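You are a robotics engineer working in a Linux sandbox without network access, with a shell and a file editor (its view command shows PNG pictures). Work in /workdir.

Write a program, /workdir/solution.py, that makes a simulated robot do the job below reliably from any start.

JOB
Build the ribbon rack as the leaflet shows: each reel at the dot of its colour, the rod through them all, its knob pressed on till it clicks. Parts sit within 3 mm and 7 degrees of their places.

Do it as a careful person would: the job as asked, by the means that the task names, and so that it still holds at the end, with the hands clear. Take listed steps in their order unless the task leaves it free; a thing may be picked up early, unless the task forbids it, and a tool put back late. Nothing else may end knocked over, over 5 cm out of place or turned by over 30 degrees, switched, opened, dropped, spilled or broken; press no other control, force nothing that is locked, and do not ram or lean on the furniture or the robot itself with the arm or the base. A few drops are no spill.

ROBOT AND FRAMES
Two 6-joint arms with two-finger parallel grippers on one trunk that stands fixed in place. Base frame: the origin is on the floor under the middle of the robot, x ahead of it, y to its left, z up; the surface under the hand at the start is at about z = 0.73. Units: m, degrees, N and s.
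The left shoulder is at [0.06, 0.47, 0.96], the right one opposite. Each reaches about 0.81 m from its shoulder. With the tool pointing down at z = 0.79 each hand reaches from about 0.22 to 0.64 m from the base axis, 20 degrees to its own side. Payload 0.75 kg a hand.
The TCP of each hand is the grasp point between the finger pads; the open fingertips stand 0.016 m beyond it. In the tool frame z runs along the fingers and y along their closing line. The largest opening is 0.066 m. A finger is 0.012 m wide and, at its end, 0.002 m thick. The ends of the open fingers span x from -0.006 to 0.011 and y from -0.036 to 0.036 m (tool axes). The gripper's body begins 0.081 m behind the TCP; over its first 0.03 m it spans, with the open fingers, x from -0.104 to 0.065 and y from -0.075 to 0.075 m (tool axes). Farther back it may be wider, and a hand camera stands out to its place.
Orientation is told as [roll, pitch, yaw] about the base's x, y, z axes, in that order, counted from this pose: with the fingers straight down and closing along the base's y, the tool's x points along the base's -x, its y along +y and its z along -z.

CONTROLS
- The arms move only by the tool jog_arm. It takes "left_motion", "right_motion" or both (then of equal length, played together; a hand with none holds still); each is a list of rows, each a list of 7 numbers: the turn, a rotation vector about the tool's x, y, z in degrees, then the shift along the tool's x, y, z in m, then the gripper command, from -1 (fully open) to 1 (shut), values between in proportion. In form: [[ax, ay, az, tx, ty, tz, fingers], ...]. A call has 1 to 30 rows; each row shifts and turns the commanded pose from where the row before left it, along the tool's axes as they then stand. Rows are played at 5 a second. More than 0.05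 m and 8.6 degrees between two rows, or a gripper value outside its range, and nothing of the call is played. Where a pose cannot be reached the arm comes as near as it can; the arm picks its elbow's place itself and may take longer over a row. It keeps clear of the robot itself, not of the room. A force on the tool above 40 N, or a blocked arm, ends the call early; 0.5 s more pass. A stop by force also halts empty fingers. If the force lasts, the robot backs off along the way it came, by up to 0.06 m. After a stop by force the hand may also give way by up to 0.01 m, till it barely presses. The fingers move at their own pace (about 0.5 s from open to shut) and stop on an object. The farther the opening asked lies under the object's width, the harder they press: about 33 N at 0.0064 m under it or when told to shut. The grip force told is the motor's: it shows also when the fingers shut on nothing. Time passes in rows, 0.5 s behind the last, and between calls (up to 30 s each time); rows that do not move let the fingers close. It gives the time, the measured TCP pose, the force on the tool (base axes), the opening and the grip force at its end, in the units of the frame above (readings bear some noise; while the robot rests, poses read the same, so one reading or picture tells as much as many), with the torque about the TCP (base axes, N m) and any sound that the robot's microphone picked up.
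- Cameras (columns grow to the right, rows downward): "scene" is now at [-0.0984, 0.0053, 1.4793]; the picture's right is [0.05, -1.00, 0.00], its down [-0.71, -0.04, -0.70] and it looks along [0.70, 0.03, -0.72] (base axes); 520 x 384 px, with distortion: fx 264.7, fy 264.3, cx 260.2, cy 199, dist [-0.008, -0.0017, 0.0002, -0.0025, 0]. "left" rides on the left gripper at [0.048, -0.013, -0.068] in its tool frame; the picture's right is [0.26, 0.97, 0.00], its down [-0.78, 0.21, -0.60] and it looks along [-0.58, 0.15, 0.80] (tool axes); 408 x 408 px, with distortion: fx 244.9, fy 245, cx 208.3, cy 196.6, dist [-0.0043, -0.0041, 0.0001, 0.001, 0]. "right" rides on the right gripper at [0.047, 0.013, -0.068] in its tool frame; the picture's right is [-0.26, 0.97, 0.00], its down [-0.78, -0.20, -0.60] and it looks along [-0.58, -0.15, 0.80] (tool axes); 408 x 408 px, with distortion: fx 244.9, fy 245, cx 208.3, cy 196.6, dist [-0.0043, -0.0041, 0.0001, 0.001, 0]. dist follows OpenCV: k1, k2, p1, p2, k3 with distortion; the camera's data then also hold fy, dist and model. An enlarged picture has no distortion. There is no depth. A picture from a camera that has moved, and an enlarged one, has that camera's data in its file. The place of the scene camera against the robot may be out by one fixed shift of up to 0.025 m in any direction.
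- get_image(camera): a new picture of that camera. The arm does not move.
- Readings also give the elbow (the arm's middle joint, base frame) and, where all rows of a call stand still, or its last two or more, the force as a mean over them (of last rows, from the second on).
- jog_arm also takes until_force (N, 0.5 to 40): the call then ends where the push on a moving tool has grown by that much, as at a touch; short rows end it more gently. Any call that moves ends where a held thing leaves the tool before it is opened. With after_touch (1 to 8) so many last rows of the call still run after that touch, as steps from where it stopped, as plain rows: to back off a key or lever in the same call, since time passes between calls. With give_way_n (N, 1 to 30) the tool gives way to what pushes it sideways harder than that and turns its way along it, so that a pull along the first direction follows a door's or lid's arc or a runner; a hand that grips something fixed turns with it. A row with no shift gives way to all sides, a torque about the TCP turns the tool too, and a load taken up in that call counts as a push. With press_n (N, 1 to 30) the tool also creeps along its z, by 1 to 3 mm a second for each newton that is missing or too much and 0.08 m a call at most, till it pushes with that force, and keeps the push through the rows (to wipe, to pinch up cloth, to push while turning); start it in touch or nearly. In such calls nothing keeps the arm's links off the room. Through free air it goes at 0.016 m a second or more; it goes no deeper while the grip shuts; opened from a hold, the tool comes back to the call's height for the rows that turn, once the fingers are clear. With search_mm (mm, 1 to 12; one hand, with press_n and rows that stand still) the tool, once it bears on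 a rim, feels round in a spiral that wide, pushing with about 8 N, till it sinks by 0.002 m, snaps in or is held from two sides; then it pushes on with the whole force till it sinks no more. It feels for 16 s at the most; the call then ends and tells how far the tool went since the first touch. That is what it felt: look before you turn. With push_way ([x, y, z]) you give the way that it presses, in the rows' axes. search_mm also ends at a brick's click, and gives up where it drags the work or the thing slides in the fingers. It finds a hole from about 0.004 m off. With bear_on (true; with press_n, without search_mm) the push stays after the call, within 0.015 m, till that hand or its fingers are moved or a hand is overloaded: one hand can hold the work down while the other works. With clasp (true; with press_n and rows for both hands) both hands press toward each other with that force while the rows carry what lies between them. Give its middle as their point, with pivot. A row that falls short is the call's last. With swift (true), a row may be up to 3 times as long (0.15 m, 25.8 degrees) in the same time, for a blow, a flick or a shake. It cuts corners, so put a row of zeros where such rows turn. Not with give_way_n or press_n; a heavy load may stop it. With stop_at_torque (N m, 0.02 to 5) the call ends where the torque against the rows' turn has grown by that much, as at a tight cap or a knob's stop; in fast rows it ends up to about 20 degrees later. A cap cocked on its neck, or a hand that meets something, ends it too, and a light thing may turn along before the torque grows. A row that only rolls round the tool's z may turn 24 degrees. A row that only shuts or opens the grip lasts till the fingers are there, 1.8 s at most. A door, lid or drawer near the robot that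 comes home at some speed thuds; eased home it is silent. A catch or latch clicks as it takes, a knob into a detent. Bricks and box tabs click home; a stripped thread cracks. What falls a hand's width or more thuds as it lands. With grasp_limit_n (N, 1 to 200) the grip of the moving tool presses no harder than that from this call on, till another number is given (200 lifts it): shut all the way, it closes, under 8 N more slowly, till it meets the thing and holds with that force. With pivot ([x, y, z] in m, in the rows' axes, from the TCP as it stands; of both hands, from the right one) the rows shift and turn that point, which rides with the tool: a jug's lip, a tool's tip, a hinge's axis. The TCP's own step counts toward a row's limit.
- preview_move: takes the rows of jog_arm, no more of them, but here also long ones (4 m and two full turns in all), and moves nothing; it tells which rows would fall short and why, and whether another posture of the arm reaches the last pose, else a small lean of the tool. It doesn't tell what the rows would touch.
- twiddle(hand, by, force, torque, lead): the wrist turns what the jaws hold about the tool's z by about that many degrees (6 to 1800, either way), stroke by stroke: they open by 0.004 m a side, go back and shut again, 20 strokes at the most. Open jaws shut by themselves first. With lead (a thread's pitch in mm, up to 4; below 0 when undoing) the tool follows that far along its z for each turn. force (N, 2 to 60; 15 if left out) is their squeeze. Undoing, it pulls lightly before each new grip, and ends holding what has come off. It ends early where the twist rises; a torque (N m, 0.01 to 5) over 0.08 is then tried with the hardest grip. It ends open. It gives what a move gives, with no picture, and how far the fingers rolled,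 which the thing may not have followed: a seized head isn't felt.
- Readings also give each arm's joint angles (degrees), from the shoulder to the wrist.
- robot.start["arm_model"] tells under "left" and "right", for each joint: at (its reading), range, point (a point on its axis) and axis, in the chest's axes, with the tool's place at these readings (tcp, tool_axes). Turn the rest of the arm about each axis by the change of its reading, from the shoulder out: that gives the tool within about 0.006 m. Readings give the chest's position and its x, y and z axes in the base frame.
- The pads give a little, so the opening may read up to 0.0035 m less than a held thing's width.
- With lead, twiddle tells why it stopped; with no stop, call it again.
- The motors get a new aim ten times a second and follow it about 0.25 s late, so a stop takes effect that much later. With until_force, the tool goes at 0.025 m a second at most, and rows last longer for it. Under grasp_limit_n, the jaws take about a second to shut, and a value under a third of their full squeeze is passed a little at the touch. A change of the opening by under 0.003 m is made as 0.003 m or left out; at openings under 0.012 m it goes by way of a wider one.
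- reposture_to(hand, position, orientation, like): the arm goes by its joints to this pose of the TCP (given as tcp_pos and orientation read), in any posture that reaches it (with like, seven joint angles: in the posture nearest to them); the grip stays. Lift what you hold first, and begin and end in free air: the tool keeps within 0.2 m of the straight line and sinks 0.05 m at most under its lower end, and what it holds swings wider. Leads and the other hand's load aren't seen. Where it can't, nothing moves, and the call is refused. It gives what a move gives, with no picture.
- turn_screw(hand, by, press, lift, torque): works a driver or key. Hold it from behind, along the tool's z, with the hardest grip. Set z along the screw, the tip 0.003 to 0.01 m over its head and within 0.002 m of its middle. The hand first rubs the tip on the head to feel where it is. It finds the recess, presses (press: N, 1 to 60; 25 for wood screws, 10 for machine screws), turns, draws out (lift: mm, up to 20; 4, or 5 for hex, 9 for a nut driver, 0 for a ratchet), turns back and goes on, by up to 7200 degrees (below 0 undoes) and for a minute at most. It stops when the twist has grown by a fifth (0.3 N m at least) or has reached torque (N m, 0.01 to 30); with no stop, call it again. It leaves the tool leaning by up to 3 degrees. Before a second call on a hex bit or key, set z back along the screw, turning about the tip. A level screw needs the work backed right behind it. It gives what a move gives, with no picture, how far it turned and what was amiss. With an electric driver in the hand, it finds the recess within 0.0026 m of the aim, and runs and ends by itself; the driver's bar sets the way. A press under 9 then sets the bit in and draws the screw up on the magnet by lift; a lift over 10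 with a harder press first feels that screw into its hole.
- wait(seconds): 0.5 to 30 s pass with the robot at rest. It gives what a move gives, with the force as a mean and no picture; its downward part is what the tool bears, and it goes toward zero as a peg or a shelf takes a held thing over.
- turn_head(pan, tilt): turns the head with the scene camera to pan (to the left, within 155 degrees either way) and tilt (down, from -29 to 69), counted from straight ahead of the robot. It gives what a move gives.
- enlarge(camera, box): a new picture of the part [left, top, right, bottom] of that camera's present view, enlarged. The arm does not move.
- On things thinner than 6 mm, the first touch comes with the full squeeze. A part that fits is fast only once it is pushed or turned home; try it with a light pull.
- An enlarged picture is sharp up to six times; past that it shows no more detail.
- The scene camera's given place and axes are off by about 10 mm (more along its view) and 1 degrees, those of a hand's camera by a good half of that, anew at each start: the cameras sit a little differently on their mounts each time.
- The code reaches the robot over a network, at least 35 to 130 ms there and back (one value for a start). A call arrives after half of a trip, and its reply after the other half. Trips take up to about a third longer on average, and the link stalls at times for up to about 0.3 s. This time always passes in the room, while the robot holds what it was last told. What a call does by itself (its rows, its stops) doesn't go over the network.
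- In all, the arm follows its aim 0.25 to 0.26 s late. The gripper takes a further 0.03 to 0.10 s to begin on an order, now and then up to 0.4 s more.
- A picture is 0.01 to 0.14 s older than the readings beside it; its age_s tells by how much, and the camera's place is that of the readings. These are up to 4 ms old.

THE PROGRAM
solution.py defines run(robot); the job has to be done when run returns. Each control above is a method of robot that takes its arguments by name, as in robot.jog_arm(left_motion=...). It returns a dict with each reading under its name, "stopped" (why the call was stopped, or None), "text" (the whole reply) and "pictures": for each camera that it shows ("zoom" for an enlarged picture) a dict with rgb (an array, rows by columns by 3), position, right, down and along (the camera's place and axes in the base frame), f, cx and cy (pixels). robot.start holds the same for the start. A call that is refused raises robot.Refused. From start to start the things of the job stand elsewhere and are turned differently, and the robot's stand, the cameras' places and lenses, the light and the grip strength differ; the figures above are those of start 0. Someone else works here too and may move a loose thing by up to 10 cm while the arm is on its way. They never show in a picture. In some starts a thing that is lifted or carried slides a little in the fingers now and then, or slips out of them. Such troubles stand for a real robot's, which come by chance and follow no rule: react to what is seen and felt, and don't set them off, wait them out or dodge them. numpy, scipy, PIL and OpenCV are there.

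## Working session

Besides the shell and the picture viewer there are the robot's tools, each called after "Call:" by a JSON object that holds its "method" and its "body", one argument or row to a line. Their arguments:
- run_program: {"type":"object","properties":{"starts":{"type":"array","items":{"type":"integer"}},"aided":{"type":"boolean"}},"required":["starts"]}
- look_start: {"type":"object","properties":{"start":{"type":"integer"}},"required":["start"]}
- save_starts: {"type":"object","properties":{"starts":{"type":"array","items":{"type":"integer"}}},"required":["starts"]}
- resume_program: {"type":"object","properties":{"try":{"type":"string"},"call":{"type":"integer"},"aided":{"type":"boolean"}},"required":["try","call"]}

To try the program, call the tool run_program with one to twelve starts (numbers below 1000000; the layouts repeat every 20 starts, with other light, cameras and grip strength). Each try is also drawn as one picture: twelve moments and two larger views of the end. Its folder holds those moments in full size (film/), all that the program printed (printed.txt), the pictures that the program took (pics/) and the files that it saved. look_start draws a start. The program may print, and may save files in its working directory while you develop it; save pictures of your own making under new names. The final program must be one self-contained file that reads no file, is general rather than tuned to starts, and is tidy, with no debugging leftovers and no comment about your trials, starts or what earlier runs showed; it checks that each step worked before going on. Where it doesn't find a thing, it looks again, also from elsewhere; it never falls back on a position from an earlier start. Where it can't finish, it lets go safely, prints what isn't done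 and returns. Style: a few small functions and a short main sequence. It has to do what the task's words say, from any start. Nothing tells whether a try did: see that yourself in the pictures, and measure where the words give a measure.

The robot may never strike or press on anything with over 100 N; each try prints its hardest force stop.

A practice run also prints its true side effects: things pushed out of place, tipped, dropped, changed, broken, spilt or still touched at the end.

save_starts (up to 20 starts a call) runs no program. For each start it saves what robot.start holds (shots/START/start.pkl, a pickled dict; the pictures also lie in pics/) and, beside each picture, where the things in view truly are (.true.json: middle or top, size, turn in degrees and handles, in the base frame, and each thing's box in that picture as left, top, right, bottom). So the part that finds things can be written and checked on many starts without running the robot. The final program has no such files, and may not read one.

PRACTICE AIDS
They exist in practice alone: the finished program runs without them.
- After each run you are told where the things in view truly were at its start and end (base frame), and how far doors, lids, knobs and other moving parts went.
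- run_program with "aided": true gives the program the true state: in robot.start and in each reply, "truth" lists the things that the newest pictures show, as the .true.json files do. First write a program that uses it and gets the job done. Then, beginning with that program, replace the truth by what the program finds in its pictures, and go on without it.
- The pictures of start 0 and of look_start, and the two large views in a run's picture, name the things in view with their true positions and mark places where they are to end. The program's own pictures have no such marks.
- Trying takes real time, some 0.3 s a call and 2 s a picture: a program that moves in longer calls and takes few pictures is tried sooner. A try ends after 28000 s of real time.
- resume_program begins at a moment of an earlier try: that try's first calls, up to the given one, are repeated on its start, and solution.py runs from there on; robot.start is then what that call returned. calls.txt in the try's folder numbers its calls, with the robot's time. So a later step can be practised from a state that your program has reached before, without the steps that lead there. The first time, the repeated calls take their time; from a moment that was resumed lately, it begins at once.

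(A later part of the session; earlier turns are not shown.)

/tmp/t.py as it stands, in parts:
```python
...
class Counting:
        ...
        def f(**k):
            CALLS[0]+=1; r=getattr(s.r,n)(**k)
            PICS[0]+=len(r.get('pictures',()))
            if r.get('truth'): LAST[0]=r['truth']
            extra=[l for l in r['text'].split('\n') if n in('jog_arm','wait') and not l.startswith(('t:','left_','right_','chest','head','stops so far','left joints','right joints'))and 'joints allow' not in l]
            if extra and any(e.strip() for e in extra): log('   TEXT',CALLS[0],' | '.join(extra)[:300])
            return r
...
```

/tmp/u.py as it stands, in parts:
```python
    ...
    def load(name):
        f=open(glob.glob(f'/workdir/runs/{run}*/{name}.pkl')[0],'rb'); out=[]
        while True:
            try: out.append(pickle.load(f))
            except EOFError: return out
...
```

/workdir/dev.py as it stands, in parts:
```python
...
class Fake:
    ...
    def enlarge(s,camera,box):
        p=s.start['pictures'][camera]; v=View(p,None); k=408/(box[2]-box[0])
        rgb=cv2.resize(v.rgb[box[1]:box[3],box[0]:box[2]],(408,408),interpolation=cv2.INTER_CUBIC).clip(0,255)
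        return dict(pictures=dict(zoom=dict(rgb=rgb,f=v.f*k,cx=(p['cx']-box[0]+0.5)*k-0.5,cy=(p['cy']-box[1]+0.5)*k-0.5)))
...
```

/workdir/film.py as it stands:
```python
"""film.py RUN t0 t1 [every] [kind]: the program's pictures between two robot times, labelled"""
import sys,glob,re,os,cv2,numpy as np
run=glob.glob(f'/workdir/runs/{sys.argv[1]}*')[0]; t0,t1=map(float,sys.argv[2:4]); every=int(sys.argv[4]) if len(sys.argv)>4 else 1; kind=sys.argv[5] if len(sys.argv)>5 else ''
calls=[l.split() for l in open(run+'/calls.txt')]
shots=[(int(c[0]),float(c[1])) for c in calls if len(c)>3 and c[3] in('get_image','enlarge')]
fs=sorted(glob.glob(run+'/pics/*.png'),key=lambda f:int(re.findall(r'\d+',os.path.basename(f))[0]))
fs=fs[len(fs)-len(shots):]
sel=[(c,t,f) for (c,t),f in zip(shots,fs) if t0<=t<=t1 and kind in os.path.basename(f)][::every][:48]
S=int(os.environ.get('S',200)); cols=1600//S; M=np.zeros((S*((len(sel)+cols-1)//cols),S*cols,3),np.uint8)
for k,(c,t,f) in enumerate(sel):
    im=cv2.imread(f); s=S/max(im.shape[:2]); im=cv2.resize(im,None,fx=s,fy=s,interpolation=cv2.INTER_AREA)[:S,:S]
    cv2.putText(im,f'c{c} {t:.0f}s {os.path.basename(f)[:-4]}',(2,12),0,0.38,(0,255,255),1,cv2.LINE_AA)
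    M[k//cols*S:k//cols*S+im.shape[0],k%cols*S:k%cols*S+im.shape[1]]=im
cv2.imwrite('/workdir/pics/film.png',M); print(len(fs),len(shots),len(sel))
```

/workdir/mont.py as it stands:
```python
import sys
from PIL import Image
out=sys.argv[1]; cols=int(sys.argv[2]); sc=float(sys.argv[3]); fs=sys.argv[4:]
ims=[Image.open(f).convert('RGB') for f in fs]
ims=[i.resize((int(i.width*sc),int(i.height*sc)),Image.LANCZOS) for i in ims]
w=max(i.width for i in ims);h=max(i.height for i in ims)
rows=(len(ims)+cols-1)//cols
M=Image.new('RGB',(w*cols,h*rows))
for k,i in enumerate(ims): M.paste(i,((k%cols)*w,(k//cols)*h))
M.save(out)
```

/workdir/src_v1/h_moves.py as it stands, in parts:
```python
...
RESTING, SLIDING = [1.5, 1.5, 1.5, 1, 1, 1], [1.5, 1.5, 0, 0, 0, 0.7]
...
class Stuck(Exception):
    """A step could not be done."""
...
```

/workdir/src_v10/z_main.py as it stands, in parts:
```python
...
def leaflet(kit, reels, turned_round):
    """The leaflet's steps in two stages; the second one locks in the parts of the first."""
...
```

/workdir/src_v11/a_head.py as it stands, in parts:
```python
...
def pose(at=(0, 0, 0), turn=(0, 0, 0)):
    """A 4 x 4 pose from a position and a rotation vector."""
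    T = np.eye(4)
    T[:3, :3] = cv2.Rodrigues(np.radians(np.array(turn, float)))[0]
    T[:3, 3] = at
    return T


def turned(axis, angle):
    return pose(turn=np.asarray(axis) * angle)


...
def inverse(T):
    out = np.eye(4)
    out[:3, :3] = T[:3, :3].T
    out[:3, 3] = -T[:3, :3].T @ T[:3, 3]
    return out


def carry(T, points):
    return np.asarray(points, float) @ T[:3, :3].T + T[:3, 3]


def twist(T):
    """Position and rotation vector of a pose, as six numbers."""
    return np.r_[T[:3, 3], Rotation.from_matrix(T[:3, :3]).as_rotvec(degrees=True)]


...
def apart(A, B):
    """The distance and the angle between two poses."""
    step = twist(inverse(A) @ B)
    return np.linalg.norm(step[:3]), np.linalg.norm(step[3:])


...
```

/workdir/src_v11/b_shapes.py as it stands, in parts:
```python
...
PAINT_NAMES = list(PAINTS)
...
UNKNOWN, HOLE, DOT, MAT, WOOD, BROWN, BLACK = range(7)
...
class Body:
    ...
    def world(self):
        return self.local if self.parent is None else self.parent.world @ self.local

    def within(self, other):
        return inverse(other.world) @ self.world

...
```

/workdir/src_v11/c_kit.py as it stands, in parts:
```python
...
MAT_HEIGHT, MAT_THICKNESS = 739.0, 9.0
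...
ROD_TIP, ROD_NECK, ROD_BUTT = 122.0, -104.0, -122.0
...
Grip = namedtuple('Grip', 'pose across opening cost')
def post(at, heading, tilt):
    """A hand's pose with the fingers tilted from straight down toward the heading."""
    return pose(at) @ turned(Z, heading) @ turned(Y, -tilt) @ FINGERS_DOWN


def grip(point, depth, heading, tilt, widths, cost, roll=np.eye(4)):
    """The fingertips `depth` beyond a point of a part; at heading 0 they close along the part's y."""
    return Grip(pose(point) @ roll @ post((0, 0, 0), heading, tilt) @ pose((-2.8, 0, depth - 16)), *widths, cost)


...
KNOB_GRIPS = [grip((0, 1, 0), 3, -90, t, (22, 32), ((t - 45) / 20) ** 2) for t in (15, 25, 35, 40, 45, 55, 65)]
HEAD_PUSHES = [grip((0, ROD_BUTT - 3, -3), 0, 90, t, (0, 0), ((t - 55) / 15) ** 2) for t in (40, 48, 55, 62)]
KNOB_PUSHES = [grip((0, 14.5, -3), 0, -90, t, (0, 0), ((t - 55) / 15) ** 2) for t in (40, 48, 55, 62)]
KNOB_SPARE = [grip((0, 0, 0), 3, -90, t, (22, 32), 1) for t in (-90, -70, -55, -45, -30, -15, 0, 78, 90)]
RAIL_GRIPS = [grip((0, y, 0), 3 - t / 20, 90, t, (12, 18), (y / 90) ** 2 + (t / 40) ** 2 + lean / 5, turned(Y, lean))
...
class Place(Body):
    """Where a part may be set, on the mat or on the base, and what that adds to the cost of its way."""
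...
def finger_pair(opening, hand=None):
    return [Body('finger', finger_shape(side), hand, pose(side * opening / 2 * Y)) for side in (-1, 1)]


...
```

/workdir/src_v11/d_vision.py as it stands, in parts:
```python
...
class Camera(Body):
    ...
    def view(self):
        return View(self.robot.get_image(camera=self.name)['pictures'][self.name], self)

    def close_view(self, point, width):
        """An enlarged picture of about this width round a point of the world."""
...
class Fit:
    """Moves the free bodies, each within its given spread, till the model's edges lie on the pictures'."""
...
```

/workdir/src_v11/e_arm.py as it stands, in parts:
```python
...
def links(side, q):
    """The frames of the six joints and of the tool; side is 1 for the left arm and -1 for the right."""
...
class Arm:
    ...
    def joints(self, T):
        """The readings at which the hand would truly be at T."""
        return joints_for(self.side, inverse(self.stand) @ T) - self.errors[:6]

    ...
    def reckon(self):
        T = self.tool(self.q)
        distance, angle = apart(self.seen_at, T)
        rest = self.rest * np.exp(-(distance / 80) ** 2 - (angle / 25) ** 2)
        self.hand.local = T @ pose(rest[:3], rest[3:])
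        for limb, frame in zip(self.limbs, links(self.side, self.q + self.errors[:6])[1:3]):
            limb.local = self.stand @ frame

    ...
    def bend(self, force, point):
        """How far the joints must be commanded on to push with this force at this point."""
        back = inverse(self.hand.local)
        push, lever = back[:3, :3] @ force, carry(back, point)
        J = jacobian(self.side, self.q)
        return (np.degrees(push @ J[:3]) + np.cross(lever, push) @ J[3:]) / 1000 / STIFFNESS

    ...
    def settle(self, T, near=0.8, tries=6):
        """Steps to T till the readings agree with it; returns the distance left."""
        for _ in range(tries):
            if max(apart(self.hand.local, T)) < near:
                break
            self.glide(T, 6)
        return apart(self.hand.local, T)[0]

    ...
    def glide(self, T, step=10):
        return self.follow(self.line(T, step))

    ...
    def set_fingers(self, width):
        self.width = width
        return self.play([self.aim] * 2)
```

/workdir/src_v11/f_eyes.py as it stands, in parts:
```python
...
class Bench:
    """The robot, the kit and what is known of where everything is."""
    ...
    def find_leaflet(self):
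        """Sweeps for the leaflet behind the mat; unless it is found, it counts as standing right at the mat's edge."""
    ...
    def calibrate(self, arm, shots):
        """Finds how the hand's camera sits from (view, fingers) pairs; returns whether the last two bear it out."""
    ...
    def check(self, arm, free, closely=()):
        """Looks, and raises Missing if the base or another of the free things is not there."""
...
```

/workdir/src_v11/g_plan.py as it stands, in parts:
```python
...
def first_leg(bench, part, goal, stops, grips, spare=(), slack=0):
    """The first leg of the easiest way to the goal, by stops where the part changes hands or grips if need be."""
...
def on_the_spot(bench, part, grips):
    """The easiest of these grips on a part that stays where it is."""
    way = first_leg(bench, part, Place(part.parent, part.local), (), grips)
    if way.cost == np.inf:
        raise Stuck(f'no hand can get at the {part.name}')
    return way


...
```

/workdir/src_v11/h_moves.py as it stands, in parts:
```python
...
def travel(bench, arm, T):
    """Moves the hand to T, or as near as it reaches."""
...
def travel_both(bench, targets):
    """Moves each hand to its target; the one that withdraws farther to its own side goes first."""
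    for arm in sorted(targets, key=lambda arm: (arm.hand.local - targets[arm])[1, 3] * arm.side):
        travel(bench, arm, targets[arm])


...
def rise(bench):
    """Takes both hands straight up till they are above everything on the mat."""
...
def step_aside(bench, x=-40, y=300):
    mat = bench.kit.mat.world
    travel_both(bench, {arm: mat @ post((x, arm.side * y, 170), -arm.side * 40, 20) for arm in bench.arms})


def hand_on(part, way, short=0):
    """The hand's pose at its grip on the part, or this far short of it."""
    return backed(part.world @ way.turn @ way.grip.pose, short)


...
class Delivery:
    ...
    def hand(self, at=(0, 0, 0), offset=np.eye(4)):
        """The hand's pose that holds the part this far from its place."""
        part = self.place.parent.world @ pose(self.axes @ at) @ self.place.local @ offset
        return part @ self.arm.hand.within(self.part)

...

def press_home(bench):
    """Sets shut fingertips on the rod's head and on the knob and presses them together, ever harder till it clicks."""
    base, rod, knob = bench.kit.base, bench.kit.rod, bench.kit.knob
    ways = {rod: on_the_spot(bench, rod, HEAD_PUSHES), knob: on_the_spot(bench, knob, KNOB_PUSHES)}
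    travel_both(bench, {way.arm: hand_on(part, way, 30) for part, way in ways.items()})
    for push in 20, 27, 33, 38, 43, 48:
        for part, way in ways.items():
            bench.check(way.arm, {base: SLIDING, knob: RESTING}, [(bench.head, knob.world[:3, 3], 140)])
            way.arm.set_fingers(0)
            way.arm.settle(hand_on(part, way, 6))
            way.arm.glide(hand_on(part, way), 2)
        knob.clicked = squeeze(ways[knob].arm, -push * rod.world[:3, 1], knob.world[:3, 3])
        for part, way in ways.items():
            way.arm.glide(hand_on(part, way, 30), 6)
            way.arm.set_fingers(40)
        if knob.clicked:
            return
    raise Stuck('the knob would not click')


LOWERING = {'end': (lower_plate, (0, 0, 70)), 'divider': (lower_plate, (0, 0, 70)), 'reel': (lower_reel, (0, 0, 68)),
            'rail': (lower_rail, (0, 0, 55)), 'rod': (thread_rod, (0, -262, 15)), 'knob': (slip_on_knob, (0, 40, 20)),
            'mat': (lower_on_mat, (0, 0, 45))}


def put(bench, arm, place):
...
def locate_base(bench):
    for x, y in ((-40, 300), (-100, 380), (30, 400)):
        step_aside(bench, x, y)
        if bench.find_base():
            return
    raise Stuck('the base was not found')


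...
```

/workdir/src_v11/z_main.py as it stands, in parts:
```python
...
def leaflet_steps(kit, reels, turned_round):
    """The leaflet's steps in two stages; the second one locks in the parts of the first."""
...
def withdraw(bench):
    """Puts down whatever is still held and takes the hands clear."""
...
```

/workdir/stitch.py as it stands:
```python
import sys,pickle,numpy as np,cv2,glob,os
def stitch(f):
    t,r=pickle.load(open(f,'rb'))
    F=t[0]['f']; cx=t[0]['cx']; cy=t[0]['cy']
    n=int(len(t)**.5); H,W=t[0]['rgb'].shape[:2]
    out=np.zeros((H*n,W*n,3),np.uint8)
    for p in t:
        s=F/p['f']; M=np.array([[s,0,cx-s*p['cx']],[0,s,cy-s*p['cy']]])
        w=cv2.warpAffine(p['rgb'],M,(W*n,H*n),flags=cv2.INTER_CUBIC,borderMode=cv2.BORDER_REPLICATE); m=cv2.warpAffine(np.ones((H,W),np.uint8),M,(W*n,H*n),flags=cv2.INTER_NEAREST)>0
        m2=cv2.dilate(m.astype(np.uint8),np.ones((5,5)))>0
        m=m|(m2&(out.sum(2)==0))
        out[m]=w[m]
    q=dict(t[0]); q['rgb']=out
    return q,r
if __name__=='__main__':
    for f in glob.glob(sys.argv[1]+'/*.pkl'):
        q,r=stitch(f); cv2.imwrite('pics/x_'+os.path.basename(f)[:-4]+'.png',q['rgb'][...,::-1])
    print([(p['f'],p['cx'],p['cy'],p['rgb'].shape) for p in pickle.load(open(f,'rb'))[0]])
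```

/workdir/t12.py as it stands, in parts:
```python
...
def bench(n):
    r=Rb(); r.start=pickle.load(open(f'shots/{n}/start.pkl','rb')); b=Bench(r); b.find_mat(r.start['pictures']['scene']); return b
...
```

View /workdir/pics/m.png

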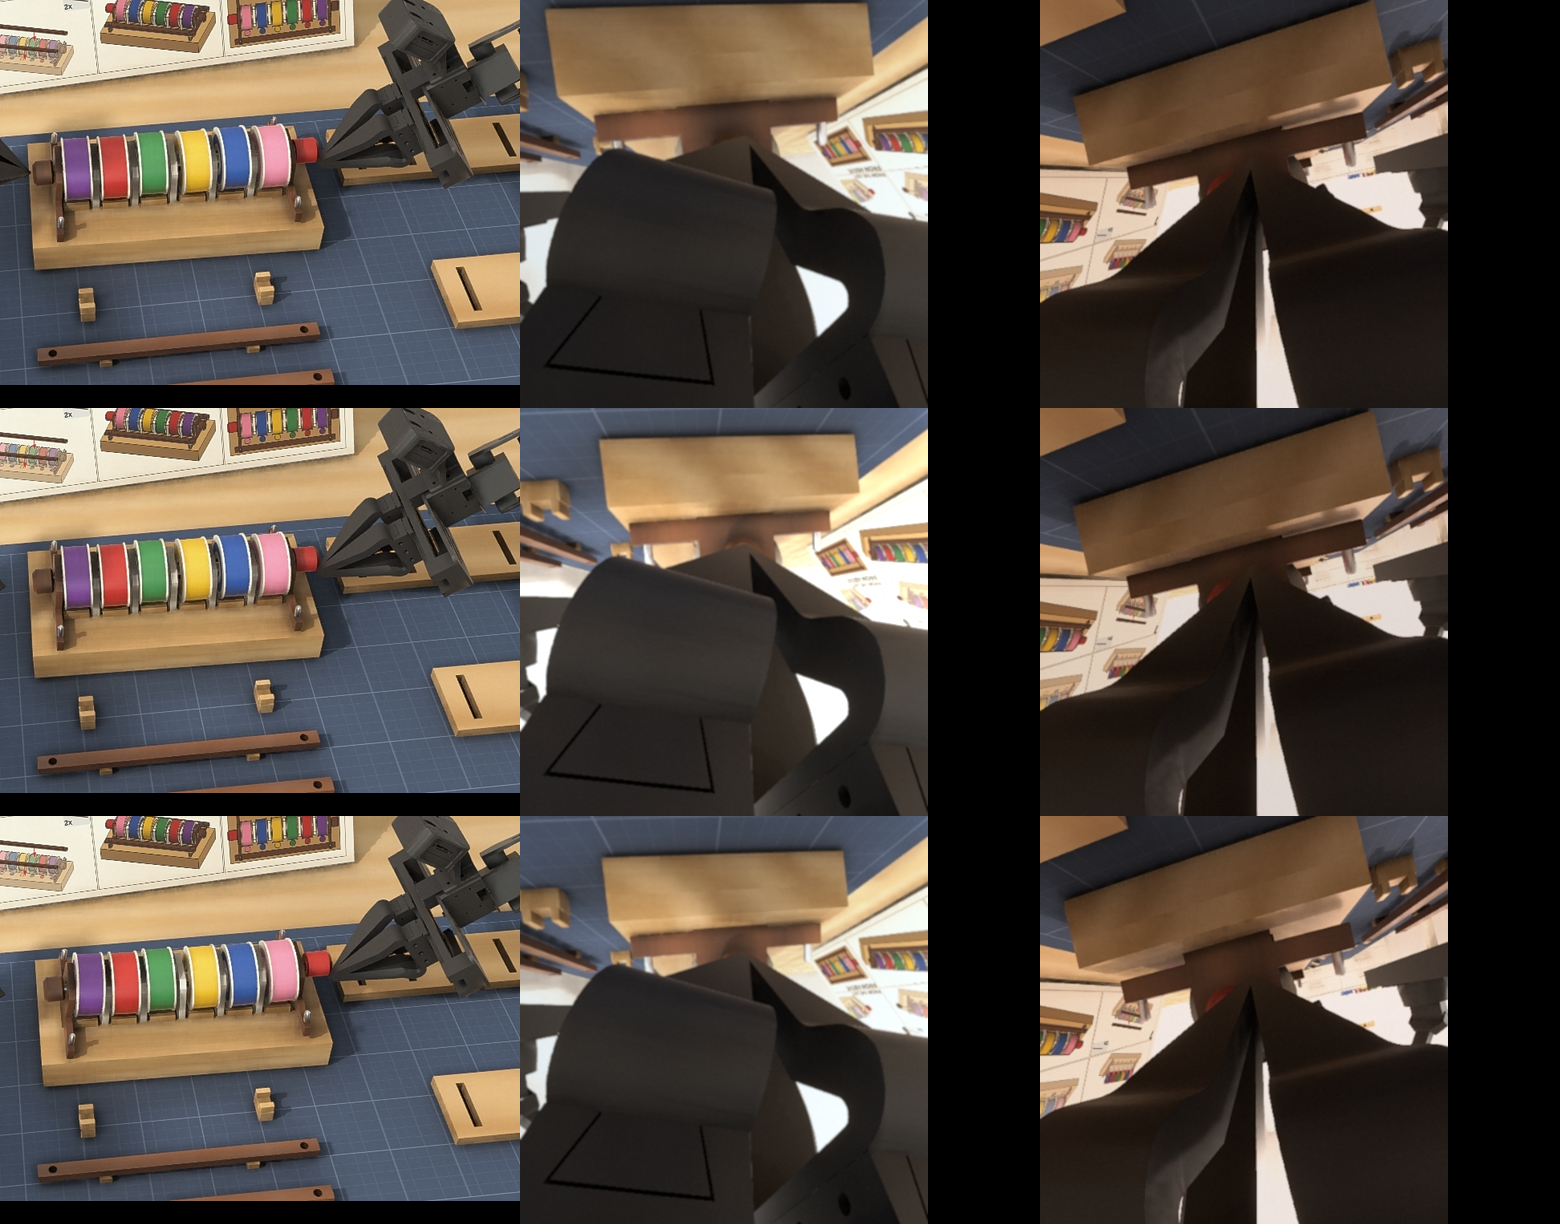

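```bash
cd /workdir; cat > solution.py <<'E'
import numpy as np
def look(robot):
    robot.enlarge(camera='scene',box=[300,185,370,235])
    robot.enlarge(camera='right',box=[104,60,304,260])
def brief(r):
    print({k[6:]:r[k] for k in r if k.startswith('right') and k.endswith(('tcp_pos','wrist_force','orientation','opening','finger_force'))}, r['stopped'], r.get('heard'))
def run(robot):
    brief(robot.start)
    look(robot)
    for w in (6,14,30,45):
        brief(robot.jog_arm(right_motion=[[0,0,0,0,0,0,1-2*w/66]]*2))
        look(robot)
    brief(robot.jog_arm(right_motion=[[0,0,0,0,0,-0.005,1-2*45/66]]*6))
    look(robot)
E
```

```text
(no output)
```

Call:
{"method": "resume_program", "body": {
  "try": "061_start503",
  "call": 1011
}}

```text
start 503: the program ran to its end; ended at 1268 s after 17 calls; force stops 0; side effects: rr knob is still touched; picture: runs/064_start503/film.png
truly, at the start (base frame, m): ribbon rack base middle [0.547, -0.148, 0.759], turned 88.0 degrees; rack end middle [0.392, -0.369, 0.766], turned -90.0 degrees; rack end middle [0.392, -0.459, 0.766], turned -90.0 degrees; rack divider middle [0.557, -0.319, 0.766], turned -90.0 degrees; rack divider middle [0.557, -0.367, 0.766], turned -90.0 degrees; rack divider middle [0.557, -0.415, 0.766], turned -90.0 degrees; rack divider middle [0.557, -0.463, 0.766], turned -90.0 degrees; rack divider middle [0.557, -0.511, 0.766], turned -90.0 degrees; ribbon reel middle [0.422, 0.186, 0.767], turned 0.0 degrees; ribbon reel middle [0.546, 0.111, 0.767], turned 0.0 degrees; ribbon reel middle [0.422, 0.261, 0.767], turned 0.0 degrees; ribbon reel middle [0.547, 0.261, 0.767], turned 0.0 degrees; ribbon reel middle [0.421, 0.111, 0.767], turned 0.0 degrees; ribbon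 reel middle [0.547, 0.186, 0.767], turned 0.0 degrees; reel rod middle [0.411, -0.12, 0.755], turned 180.0 degrees; guide rail middle [0.364, -0.119, 0.75], turned -90.0 degrees
truly, at the end (base frame, m): ribbon rack base middle [0.529, -0.137, 0.759], turned 95.0 degrees; rack end middle [0.52, -0.039, 0.787], turned -85.0 degrees; rack end middle [0.536, -0.239, 0.791], turned -85.0 degrees; rack divider middle [0.523, -0.071, 0.787], turned -85.0 degrees; rack divider middle [0.525, -0.103, 0.788], turned -85.0 degrees; rack divider middle [0.528, -0.137, 0.788], turned -85.0 degrees; rack divider middle [0.531, -0.171, 0.789], turned -85.0 degrees; rack divider middle [0.533, -0.205, 0.79], turned -85.0 degrees; ribbon reel middle [0.534, -0.223, 0.8], turned -1.0 degrees; ribbon reel middle [0.532, -0.189, 0.8], turned 2.0 degrees; ribbon reel middle [0.53, -0.155, 0.799], turned 2.0 degrees; ribbon reel middle [0.528, -0.118, 0.799], turned -176.0 degrees; ribbon reel middle [0.524, -0.087, 0.799], turned 164.0 degrees; ribbon reel middle [0.523, -0.057, 0.8], turned 38.0 degrees; reel rod middle [0.527, -0.14, 0.802], turned 169.0 degrees; guide rail middle [0.364, -0.119, 0.75], turned -90.0 degrees
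{'tcp_pos': [0.4961, -0.2696, 0.7931], 'orientation': [1.5, -52.3, 90.9], 'wrist_force': [-6.6, -0.3, 4.0], 'opening': 0.0, 'finger_force': 26.2} None None
{'tcp_pos': [0.4973, -0.2696, 0.7918], 'orientation': [1.5, -52.1, 90.6], 'wrist_force': [-2.7, 0.3, 1.6], 'opening': 0.0059, 'finger_force': 0.0} None None
{'tcp_pos': [0.4973, -0.2697, 0.7918], 'orientation': [1.6, -52.0, 90.5], 'wrist_force': [-2.6, 0.5, 3.0], 'opening': 0.0135, 'finger_force': 0.0} None None
{'tcp_pos': [0.4972, -0.2699, 0.7917], 'orientation': [1.6, -52.0, 90.6], 'wrist_force': [-2.1, -0.9, 3.4], 'opening': 0.0302, 'finger_force': 0.0} None None
{'tcp_pos': [0.497, -0.2697, 0.7919], 'orientation': [1.7, -52.1, 90.6], 'wrist_force': [-4.0, -0.8, 3.1], 'opening': 0.0448, 'finger_force': 0.0} None None
{'tcp_pos': [0.4907, -0.275, 0.8006], 'orientation': [2.5, -52.0, 91.8], 'wrist_force': [3.0, 6.0, -2.6], 'opening': 0.0452, 'finger_force': 0.5} None None
```

```bash
cd /workdir; cp clean_061.py solution.py; python3 mont.py pics/m.png 4 0.8 $(ls runs/064_start503/pics/*.png | tail -12)
```

```text
(no output)
```

View /workdir/pics/m.png

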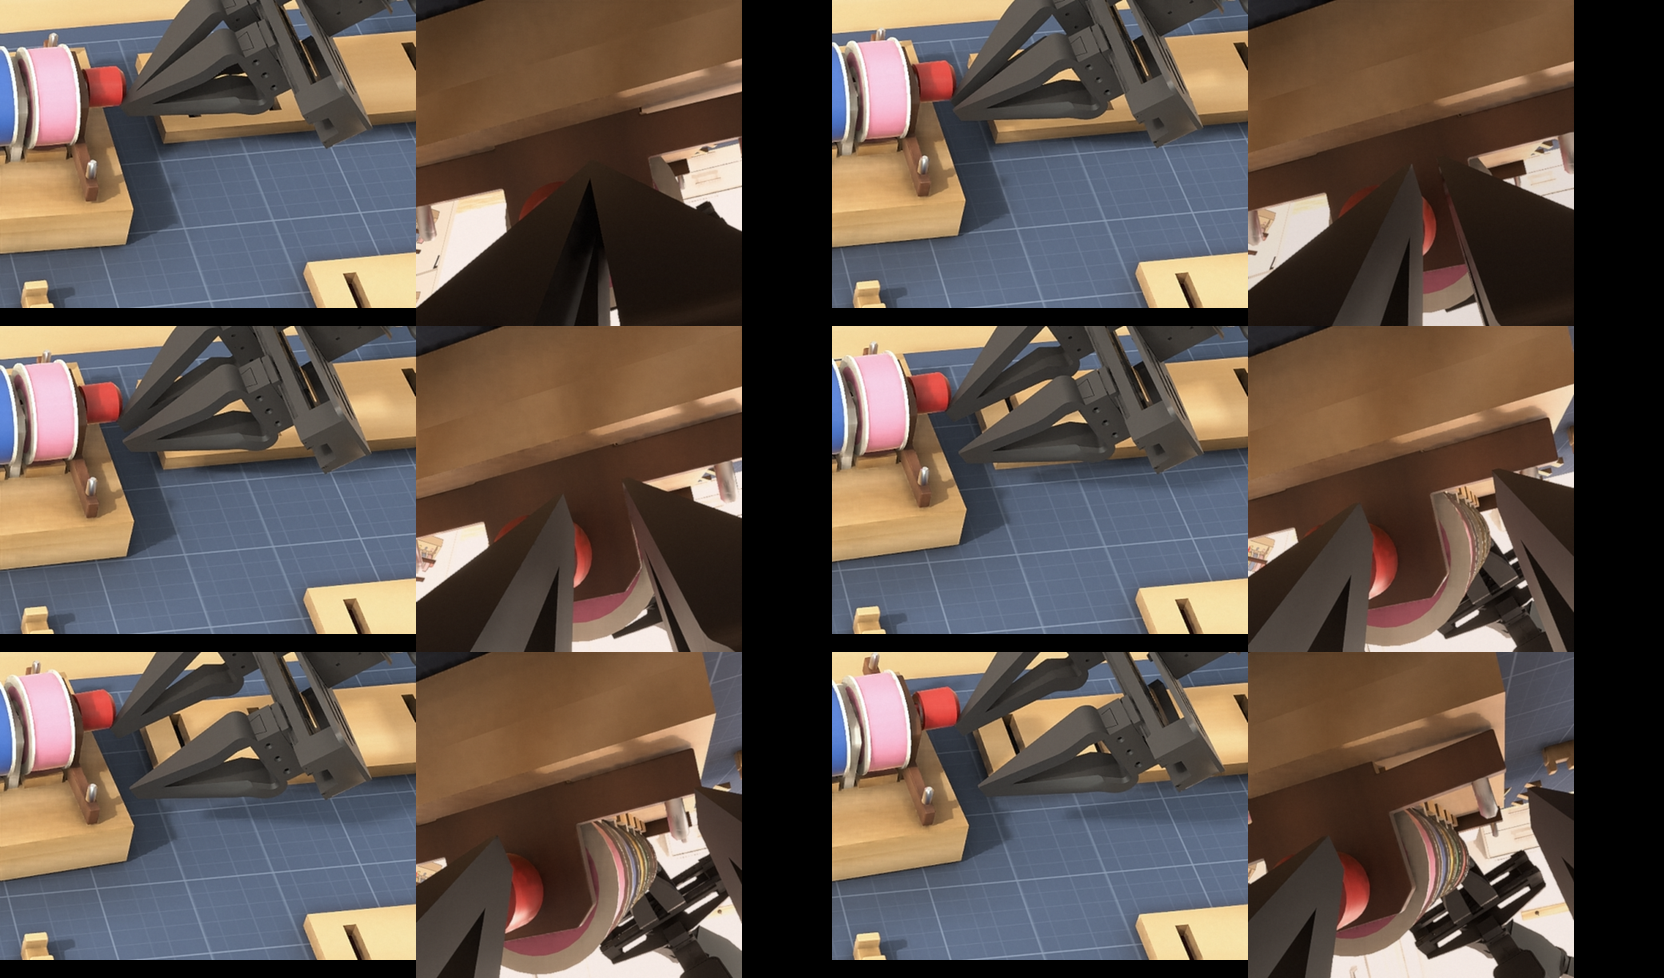

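```bash
cd /workdir; cat t53.py; cat t26.py | head -30
```

```text
from dev import *
import time
from multiprocessing import Pool
mats=pickle.load(open('mats.pkl','rb'))
def one(n):
    rev=n in (1,3,19)
    b=Bench(Fake(n)); kit=b.kit; kit.mat.local=mats[n][0]; kit.base.local=pose((56,8*np.sign(mats[n][1][1,3]),0)); t=time.time()
    reels=[kit.reels[k] for k in (4,0,5,2,3,1)]
    out='%d mat %s: '%(n,twist(kit.mat.local)[[0,1,5]].round(0)); tr=Bulk([b.trunk])
    for step in sum(leaflet_steps(kit,reels[::-1] if rev else reels,rev),[]):
        part=step.part; out+=' '+part.name[:3]
        for _ in range(5):
            stops=[p for p in step.stops if not any(q.sits(p,8,180) for q in kit.parts if q is not part)]
            try: w=plan(b,part,step.goal,stops)
            except Stuck: out+='XXXX'; break
            H=part.world@w.turn@w.grip.pose; f,p=hand_bulks(w.grip.opening)
            g=min(min(x.gap(T,tr,30) for x in (f,p)) for T in (H,w.landing))
            out+='%s%.0f%s%s'%(w.arm.name[0].upper(),w.cost,'m'*(w.place.parent is kit.mat),'(T%.0f)'%g if g<22 else '')
            part.parent,part.local=w.place.parent,w.place.local
            if part.sits(step.goal): break
    return out+' %.0fs'%(time.time()-t)
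with Pool(4) as p:
    for o in p.imap(one,range(20)): print(o,flush=True)
from dev import *
def jogs(run):
    f=open(glob.glob(f'runs/{run}*/jogs.pkl')[0],'rb'); J=[]
    while True:
        try: J.append(pickle.load(f))
        except EOFError: return J
if __name__=='__main__':
    b,arm,free,s=replay('029',206,'post'); rail=b.kit.rails[1]
    print(twist(rail.local), twist(arm.hand.within(rail)))
    for j in jogs('029'):
        if 905<=j['c']<=917:
            for n,a in j['arms'].items():
                T=arm.tool(a['q']); print(j['c'],j['who'][2:5],len(a['rows']),'tip in rail',carry(inverse(rail.world)@T,(2.8,0,16)),'yaxis',(inverse(rail.world)@T)[:3,1],'open',a['opening'],'lag',a['rows'][-1]-a['q'],a['force'])
    print(a['q'])
```

```bash
cd /workdir && cat > t74.py <<'E'
from dev import *
from multiprocessing import Pool
mats=pickle.load(open('mats.pkl','rb'))
def flank(y,heading,kind):
    s=np.sign(y)
    if kind=='x': return [Grip(pose((0,y,0))@post((0,0,0),heading,20)@pose((2.1+0.362*14,0,-2)),0,0,0)]
    return [Grip(pose((0,y,0))@post((0,0,0),heading,24)@turned(Z,k)@pose((-2.8,np.sign(k)*(-1.7-0.448*14),-2)),0,0,0) for k in (90,-90)]
def lag(arm,T,force,point):
    arm.q=arm.joints(T); arm.reckon(); d=arm.bend(force,point); A,B=links(arm.side,arm.q)[-1],links(arm.side,arm.q+d)[-1]
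    return '%.0fmm/%.0fd'%apart(A,B)
def one(n):
    rev=n in (1,3,19)
    b=Bench(Fake(n)); kit=b.kit; kit.mat.local=mats[n][0]; kit.base.local=pose((64,8*np.sign(mats[n][1][1,3]),0)); kit.leaflet.local=pose((230,0,-9))
    st=leaflet_steps(kit,kit.reels,rev)
    for step in st[0]+st[1][:1]: step.part.parent,step.part.local=step.goal.parent,step.goal.local
    out='%2d %s: '%(n,kit.base.world[:2,3].round(0))
    for part,sets,s in (kit.knob,(KNOB_PUSHES,flank(11,-90,'x'),flank(11,-90,'y')),-1),(kit.rod,(HEAD_PUSHES,flank(ROD_BUTT,90,'x'),flank(ROD_BUTT,90,'y')),1):
        for g in sets:
            w=first_leg(b,part,Place(part.parent,part.local),(),g)
            if w.cost==np.inf: out+=' ----'; continue
            T=part.world@w.turn@w.grip.pose
            out+=' %s%.1f lean%3.0f %s |'%(w.arm.name[0],w.cost,twist(w.turn)[4],lag(w.arm,T,s*27*kit.rod.world[:3,1],T[:3,3]))
        out+='|'
    return out
if __name__=='__main__':
    for k in 'xy':
        for g in flank(11,-90,k): print(k,[carry(g.pose@f.local,f.solids[0].corners).round(1).tolist() for f in finger_pair(0)][0])
    with Pool(4) as p:
        for o in p.imap(one,range(20)): print(o,flush=True)
E
python3 t74.py
```

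```text
x [[0.1, 11.0, -14.9], [-1.7, 11.0, -14.9], [0.1, 20.3, -18.3], [-1.7, 20.3, -18.3], [-5.8, 51.9, 35.8], [-29.5, 52.9, 35.9], [-5.8, 11.1, 47.4], [-29.5, 11.1, 47.4]]
y [[-4.9, 12.5, -16.0], [-4.9, 14.1, -16.7], [5.0, 12.5, -16.0], [5.0, 14.1, -16.7], [16.2, 42.9, 37.9], [17.1, 64.8, 28.7], [-26.1, 41.7, 35.1], [-26.1, 63.4, 25.5]]
y [[4.9, 12.7, -16.1], [4.9, 11.0, -15.3], [-5.0, 12.7, -16.1], [-5.0, 11.0, -15.3], [-16.2, 32.3, 42.6], [-17.1, 10.9, 52.7], [26.1, 31.1, 39.9], [26.1, 9.5, 49.5]]
 0 [539.   7.]:  l3.1 lean  0 96mm/8d | l3.2 lean-10 102mm/8d | l3.5 lean-10 102mm/8d || r3.3 lean  0 97mm/8d | r3.4 lean-10 104mm/8d | r3.7 lean-10 104mm/8d ||
 1 [476.  -3.]:  r2.5 lean  0 76mm/7d | r2.5 lean  0 84mm/7d | r3.0 lean  0 84mm/6d || l2.5 lean  0 77mm/7d | l2.6 lean  0 85mm/7d | l3.0 lean  0 85mm/7d ||
 2 [474.  -0.]:  l2.5 lean  0 75mm/7d | l2.5 lean  0 83mm/6d | l3.0 lean  0 82mm/6d || r2.5 lean  0 77mm/7d | r2.5 lean  0 85mm/7d | r3.0 lean  0 85mm/7d ||
 3 [ 530. -124.]:  r2.5 lean  0 85mm/8d | r2.4 lean  0 93mm/7d | r2.8 lean  0 93mm/8d || l5.0 lean 10 105mm/9d | l5.9 lean 20 113mm/9d | l5.8 lean 20 112mm/9d ||
 4 [466.  -1.]:  l2.5 lean  0 74mm/7d | l2.5 lean  0 82mm/6d | l3.0 lean  0 81mm/6d || r2.5 lean  0 73mm/7d | r2.5 lean  0 80mm/6d | r2.9 lean 10 83mm/6d ||
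 5 [496. -11.]:  l2.6 lean  0 80mm/7d | l2.7 lean  0 88mm/7d | l3.1 lean  0 88mm/7d || r2.6 lean  0 85mm/8d | r2.7 lean  0 94mm/7d | r3.1 lean  0 94mm/7d ||
 6 [494. -48.]:  l2.9 lean  0 87mm/8d | l3.2 lean  0 97mm/8d | l3.6 lean  0 96mm/7d || r2.4 lean  0 78mm/8d | r2.4 lean  0 86mm/7d | r2.9 lean  0 85mm/7d ||
 7 [478. -41.]:  l2.7 lean  0 80mm/7d | l2.8 lean  0 89mm/7d | l3.2 lean  0 89mm/7d || r2.4 lean  0 74mm/7d | r2.4 lean  0 82mm/6d | r2.8 lean 10 85mm/7d ||
 8 [529.   4.]:  l2.9 lean  0 92mm/8d | l3.2 lean  0 102mm/8d | l3.5 lean-10 98mm/8d || r3.1 lean  0 94mm/8d | r3.3 lean-10 100mm/8d | r3.6 lean-10 100mm/8d ||
 9 [533.  72.]:  l2.6 lean  0 86mm/8d | l2.6 lean  0 95mm/7d | l3.0 lean  0 95mm/7d || r4.1 lean-10 105mm/9d | r4.6 lean-20 109mm/9d | r4.8 lean-20 109mm/8d ||
10 [477.  -6.]:  l2.5 lean  0 77mm/7d | l2.5 lean  0 85mm/7d | l3.0 lean  0 84mm/6d || r2.5 lean  0 77mm/7d | r2.5 lean  0 85mm/7d | r3.0 lean  0 85mm/7d ||
11 [ 528. -106.]:  l4.6 lean-10 107mm/9d | l5.1 lean-20 113mm/9d | l5.2 lean-20 113mm/9d || r2.5 lean  0 82mm/8d | r2.4 lean  0 90mm/7d | r2.8 lean  0 90mm/7d ||
12 [478.  30.]:  l2.4 lean  0 75mm/7d | l2.4 lean  0 83mm/6d | l2.9 lean  0 82mm/6d || r2.7 lean  0 80mm/7d | r2.8 lean  0 89mm/7d | r3.2 lean  0 88mm/7d ||
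13 [539. -31.]:  l3.4 lean  0 97mm/8d | l3.6 lean-10 104mm/8d | l3.9 lean-10 104mm/8d || r3.0 lean  0 95mm/9d | r3.1 lean-10 101mm/8d | r3.4 lean-10 101mm/8d ||
14 [493. -41.]:  l2.8 lean  0 84mm/8d | l3.0 lean  0 94mm/7d | l3.4 lean  0 93mm/7d || r2.5 lean  0 79mm/8d | r2.4 lean  0 87mm/7d | r2.9 lean  0 87mm/7d ||
15 [534. -46.]:  l3.6 lean-10 98mm/9d | l3.8 lean-10 106mm/8d | l4.0 lean-10 106mm/8d || r2.8 lean  0 91mm/8d | r2.8 lean  0 101mm/8d | r3.3 lean  0 101mm/8d ||
16 [472. -41.]:  l2.7 lean  0 78mm/7d | l2.7 lean  0 86mm/7d | l3.2 lean  0 86mm/7d || r2.4 lean  0 73mm/7d | r2.4 lean  0 81mm/6d | r2.8 lean 10 84mm/7d ||
17 [506.  64.]:  l2.4 lean  0 79mm/8d | l2.4 lean  0 87mm/7d | l2.8 lean  0 87mm/7d || r3.3 lean  0 94mm/8d | r3.6 lean-10 101mm/8d | r3.9 lean-10 101mm/8d ||
18 [481.   6.]:  l2.5 lean  0 78mm/7d | l2.5 lean  0 86mm/7d | l3.0 lean  0 85mm/7d || r2.6 lean  0 79mm/7d | r2.6 lean  0 87mm/7d | r3.0 lean  0 87mm/7d ||
19 [540.  66.]:  r3.9 lean 10 103mm/9d | r4.5 lean 20 108mm/9d | r4.7 lean 10 112mm/8d || l2.8 lean  0 91mm/8d | l2.8 lean  0 101mm/8d | l3.2 lean  0 100mm/8d ||
```

```bash
cd /workdir && python3 - <<'E'
import re
s=open('src/c_kit.py').read()
s=s.replace("""HEAD_PUSHES = [grip((0, ROD_BUTT - 3, -3), 0, 90, t, (0, 0), ((t - 55) / 15) ** 2) for t in (40, 48, 55, 62)]
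KNOB_PUSHES = [grip((0, 14.5, -3), 0, -90, t, (0, 0), ((t - 55) / 15) ** 2) for t in (40, 48, 55, 62)]
""","""HEAD_PUSH, KNOB_PUSH = (grip((0, y, -16.6), 0, -90 * np.sign(y), 20, (0, 0), 0) for y in (ROD_BUTT - 4.7, 15.7))
""")
open('src/c_kit.py','w').write(s)
s=open('src/h_moves.py').read()
a=s.index('def press_home'); b=s.index('LOWERING = ')
s=s[:a]+'''def press_home(bench):
    """Presses the rod's head and the knob together with the flanks of the shut fingers, ever harder till it clicks."""
    base, rod, knob = bench.kit.base, bench.kit.rod, bench.kit.knob
    ways = {rod: on_the_spot(bench, rod, [HEAD_PUSH]), knob: on_the_spot(bench, knob, [KNOB_PUSH])}

    def off(part, gap):
        return pose(rod.world[:3, 1] * (gap if part is knob else -gap)) @ hand_on(part, ways[part])

    travel_both(bench, {way.arm: off(part, 25) for part, way in ways.items()})
    for push in 20, 27, 33, 38, 43, 48:
        for part, way in ways.items():
            bench.check(way.arm, {base: SLIDING, knob: RESTING}, [(bench.head, knob.world[:3, 3], 140)])
            way.arm.set_fingers(0)
            way.arm.settle(off(part, 5))
            way.arm.glide(off(part, -1), 2)
        knob.clicked = squeeze(ways[knob].arm, -push * rod.world[:3, 1], knob.world[:3, 3])
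        for part, way in ways.items():
            way.arm.glide(off(part, 25), 6)
            way.arm.set_fingers(40)
        if knob.clicked:
            return
    raise Stuck('the knob would not click')


'''+s[b:]
open('src/h_moves.py','w').write(s)
E
cat > exp/r13.py <<'E'
def assembled(robot,mat,rev,base):
    b=Bench(robot); kit=b.kit; kit.mat.local=pose((mat[0],mat[1],MAT_HEIGHT),(0,0,mat[2])); kit.base.local=inverse(kit.mat.local)@pose((base[0],base[1],MAT_HEIGHT),(0,0,base[2]))
    st=leaflet_steps(kit,kit.reels,rev)
    order=[PAINT_NAMES.index(c) for c in ('purple','red','green','yellow','blue','pink')]
    for reel,c in zip(kit.reels,order[::-1] if rev else order):
        for so in reel.solids:
            if so.paint==DOT: so.paint=c
    for step in st[0]+st[1][:1]: step.part.parent,step.part.local=step.goal.parent,step.goal.local.copy()
    kit.knob.local=kit.knob.local@pose(3*Y)
    rise(b); step_aside(b)
    for r in (12,7),(7,4,3): Fit([b.head.view()],b.bodies,{b.head:[8,8,10,1,1,1]},[kit.mat,kit.holders,kit.base],r)
    for arm in b.arms:
        calibrate(b,arm)
        for (x, y, z), heading, tilt in ((-20, 200, 170), 0, 10), ((40, 330, 160), -90, 20), ((-40, 300, 170), -40, 20):
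            travel(b, arm, kit.mat.world @ post((x, arm.side * y, z), arm.side * heading, tilt)); b.look(arm)
    locate_base(b); b.find_leaflet()
    return b,st
def run(robot):
    global squeeze
    b,st=assembled(robot,(461.4,-119.5,0),True,(518,-141,-1)); kit=b.kit
    for a in b.arms: a.way=None
    real=squeeze
    def sq(arm,force,point):
        def tips(): return [carry(a.hand.within(kit.base),(-2.1,0,16)) for a in b.arms]
        t0=tips(); r=real(arm,force,point); v=b.head.close_view(carry(kit.base.world,(0,0,60)),330)
        cv2.imwrite('push_%d.jpg'%round(np.linalg.norm(force)),v.rgb.clip(0,255).astype(np.uint8)[...,::-1])
        print('push',round(np.linalg.norm(force)),'clicked',r,'base',twist(kit.base.local)[[0,1,5]],'tips',t0,tips()); return False
    squeeze=sq
    try: press_home(b)
    except (Stuck,Missing) as e: print('stuck',e)
    withdraw(b); b.head.close_view(carry(kit.base.world,(0,0,60)),330)
E
./r.sh r13; sed -n 945,955p runs/061_start503/calls.txt
```

```text
945 1182.6 s jog_arm
946 1183.6 s jog_arm
947 1185.7 s jog_arm
948 1186.9 s jog_arm
949 1188.8 s jog_arm
950 1188.9 s get_image
951 1189.0 s enlarge
952 1192.6 s jog_arm
953 1192.7 s get_image
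954 1192.8 s enlarge
955 1194.8 s jog_arm
```

Call:
{"method": "resume_program", "body": {
  "try": "061_start503",
  "call": 951
}}

```text
start 503: the program ran to its end; ended at 1417 s after 176 calls; force stops 0; side effects: none; picture: runs/065_start503/film.png
truly, at the start (base frame, m): ribbon rack base middle [0.547, -0.148, 0.759], turned 88.0 degrees; rack end middle [0.392, -0.369, 0.766], turned -90.0 degrees; rack end middle [0.392, -0.459, 0.766], turned -90.0 degrees; rack divider middle [0.557, -0.319, 0.766], turned -90.0 degrees; rack divider middle [0.557, -0.367, 0.766], turned -90.0 degrees; rack divider middle [0.557, -0.415, 0.766], turned -90.0 degrees; rack divider middle [0.557, -0.463, 0.766], turned -90.0 degrees; rack divider middle [0.557, -0.511, 0.766], turned -90.0 degrees; ribbon reel middle [0.422, 0.186, 0.767], turned 0.0 degrees; ribbon reel middle [0.546, 0.111, 0.767], turned 0.0 degrees; ribbon reel middle [0.422, 0.261, 0.767], turned 0.0 degrees; ribbon reel middle [0.547, 0.261, 0.767], turned 0.0 degrees; ribbon reel middle [0.421, 0.111, 0.767], turned 0.0 degrees; ribbon reel middle [0.547, 0.186, 0.767], turned 0.0 degrees; reel rod middle [0.411, -0.12, 0.755], turned 180.0 degrees; guide rail middle [0.364, -0.119, 0.75], turned -90.0 degrees
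truly, at the end (base frame, m): ribbon rack base middle [0.518, -0.134, 0.759], turned 89.0 degrees; rack end middle [0.521, -0.033, 0.786], turned -91.0 degrees; rack end middle [0.516, -0.235, 0.786], turned -91.0 degrees; rack divider middle [0.52, -0.066, 0.786], turned -91.0 degrees; rack divider middle [0.519, -0.101, 0.786], turned -91.0 degrees; rack divider middle [0.518, -0.134, 0.786], turned -91.0 degrees; rack divider middle [0.518, -0.168, 0.786], turned -91.0 degrees; rack divider middle [0.517, -0.202, 0.786], turned -91.0 degrees; ribbon reel middle [0.517, -0.219, 0.799], turned -1.0 degrees; ribbon reel middle [0.517, -0.185, 0.799], turned -1.0 degrees; ribbon reel middle [0.517, -0.152, 0.799], turned -1.0 degrees; ribbon reel middle [0.519, -0.116, 0.799], turned 179.0 degrees; ribbon reel middle [0.518, -0.083, 0.799], turned 179.0 degrees; ribbon reel middle [0.521, -0.051, 0.799], turned -1.0 degrees; reel rod middle [0.519, -0.134, 0.798], turned 178.0 degrees; guide rail middle [0.364, -0.119, 0.75], turned -90.0 degrees
push 20 clicked False base [ 56.4 -14.9  -1.4] tips [array([  8.2, 122.5,  46.2]), array([   2.9, -131.7,   47.1])] [array([  8.8, 123.5,  45.1]), array([   4.8, -130.6,   46.0])]
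push 27 clicked True base [ 56.5 -14.9  -1.4] tips [array([  9.9, 122.9,  46.3]), array([   1.8, -132.1,   42.8])] [array([  8.2, 123.7,  43.7]), array([   1.5, -130.5,   41.1])]
push 33 clicked False base [ 56.5 -15.0  -1.4] tips [array([  6.9, 122.7,  45.5]), array([   2.4, -130.7,   44.1])] [array([  7.0, 123.2,  44.7]), array([   2.4, -130.2,   43.5])]
push 38 clicked False base [ 56.4 -15.1  -1.3] tips [array([  8.8, 122.3,  47.4]), array([   1.8, -130.7,   43.8])] [array([  7.9, 123.5,  46.1]), array([   1.5, -129.9,   42.3])]
push 43 clicked False base [ 56.4 -15.1  -1.3] tips [array([  9.0, 122.4,  45.4]), array([   3.3, -131.1,   45.3])] [array([  8.3, 122.9,  43.6]), array([   4.8, -130.3,   43.8])]
push 48 clicked False base [ 56.4 -15.2  -1.3] tips [array([ 10.2, 122.4,  46.0]), array([   2.1, -131.4,   44.4])] [array([  9.8, 123.2,  45.3]), array([   5.9, -130.6,   47.8])]
stuck the knob would not click
```

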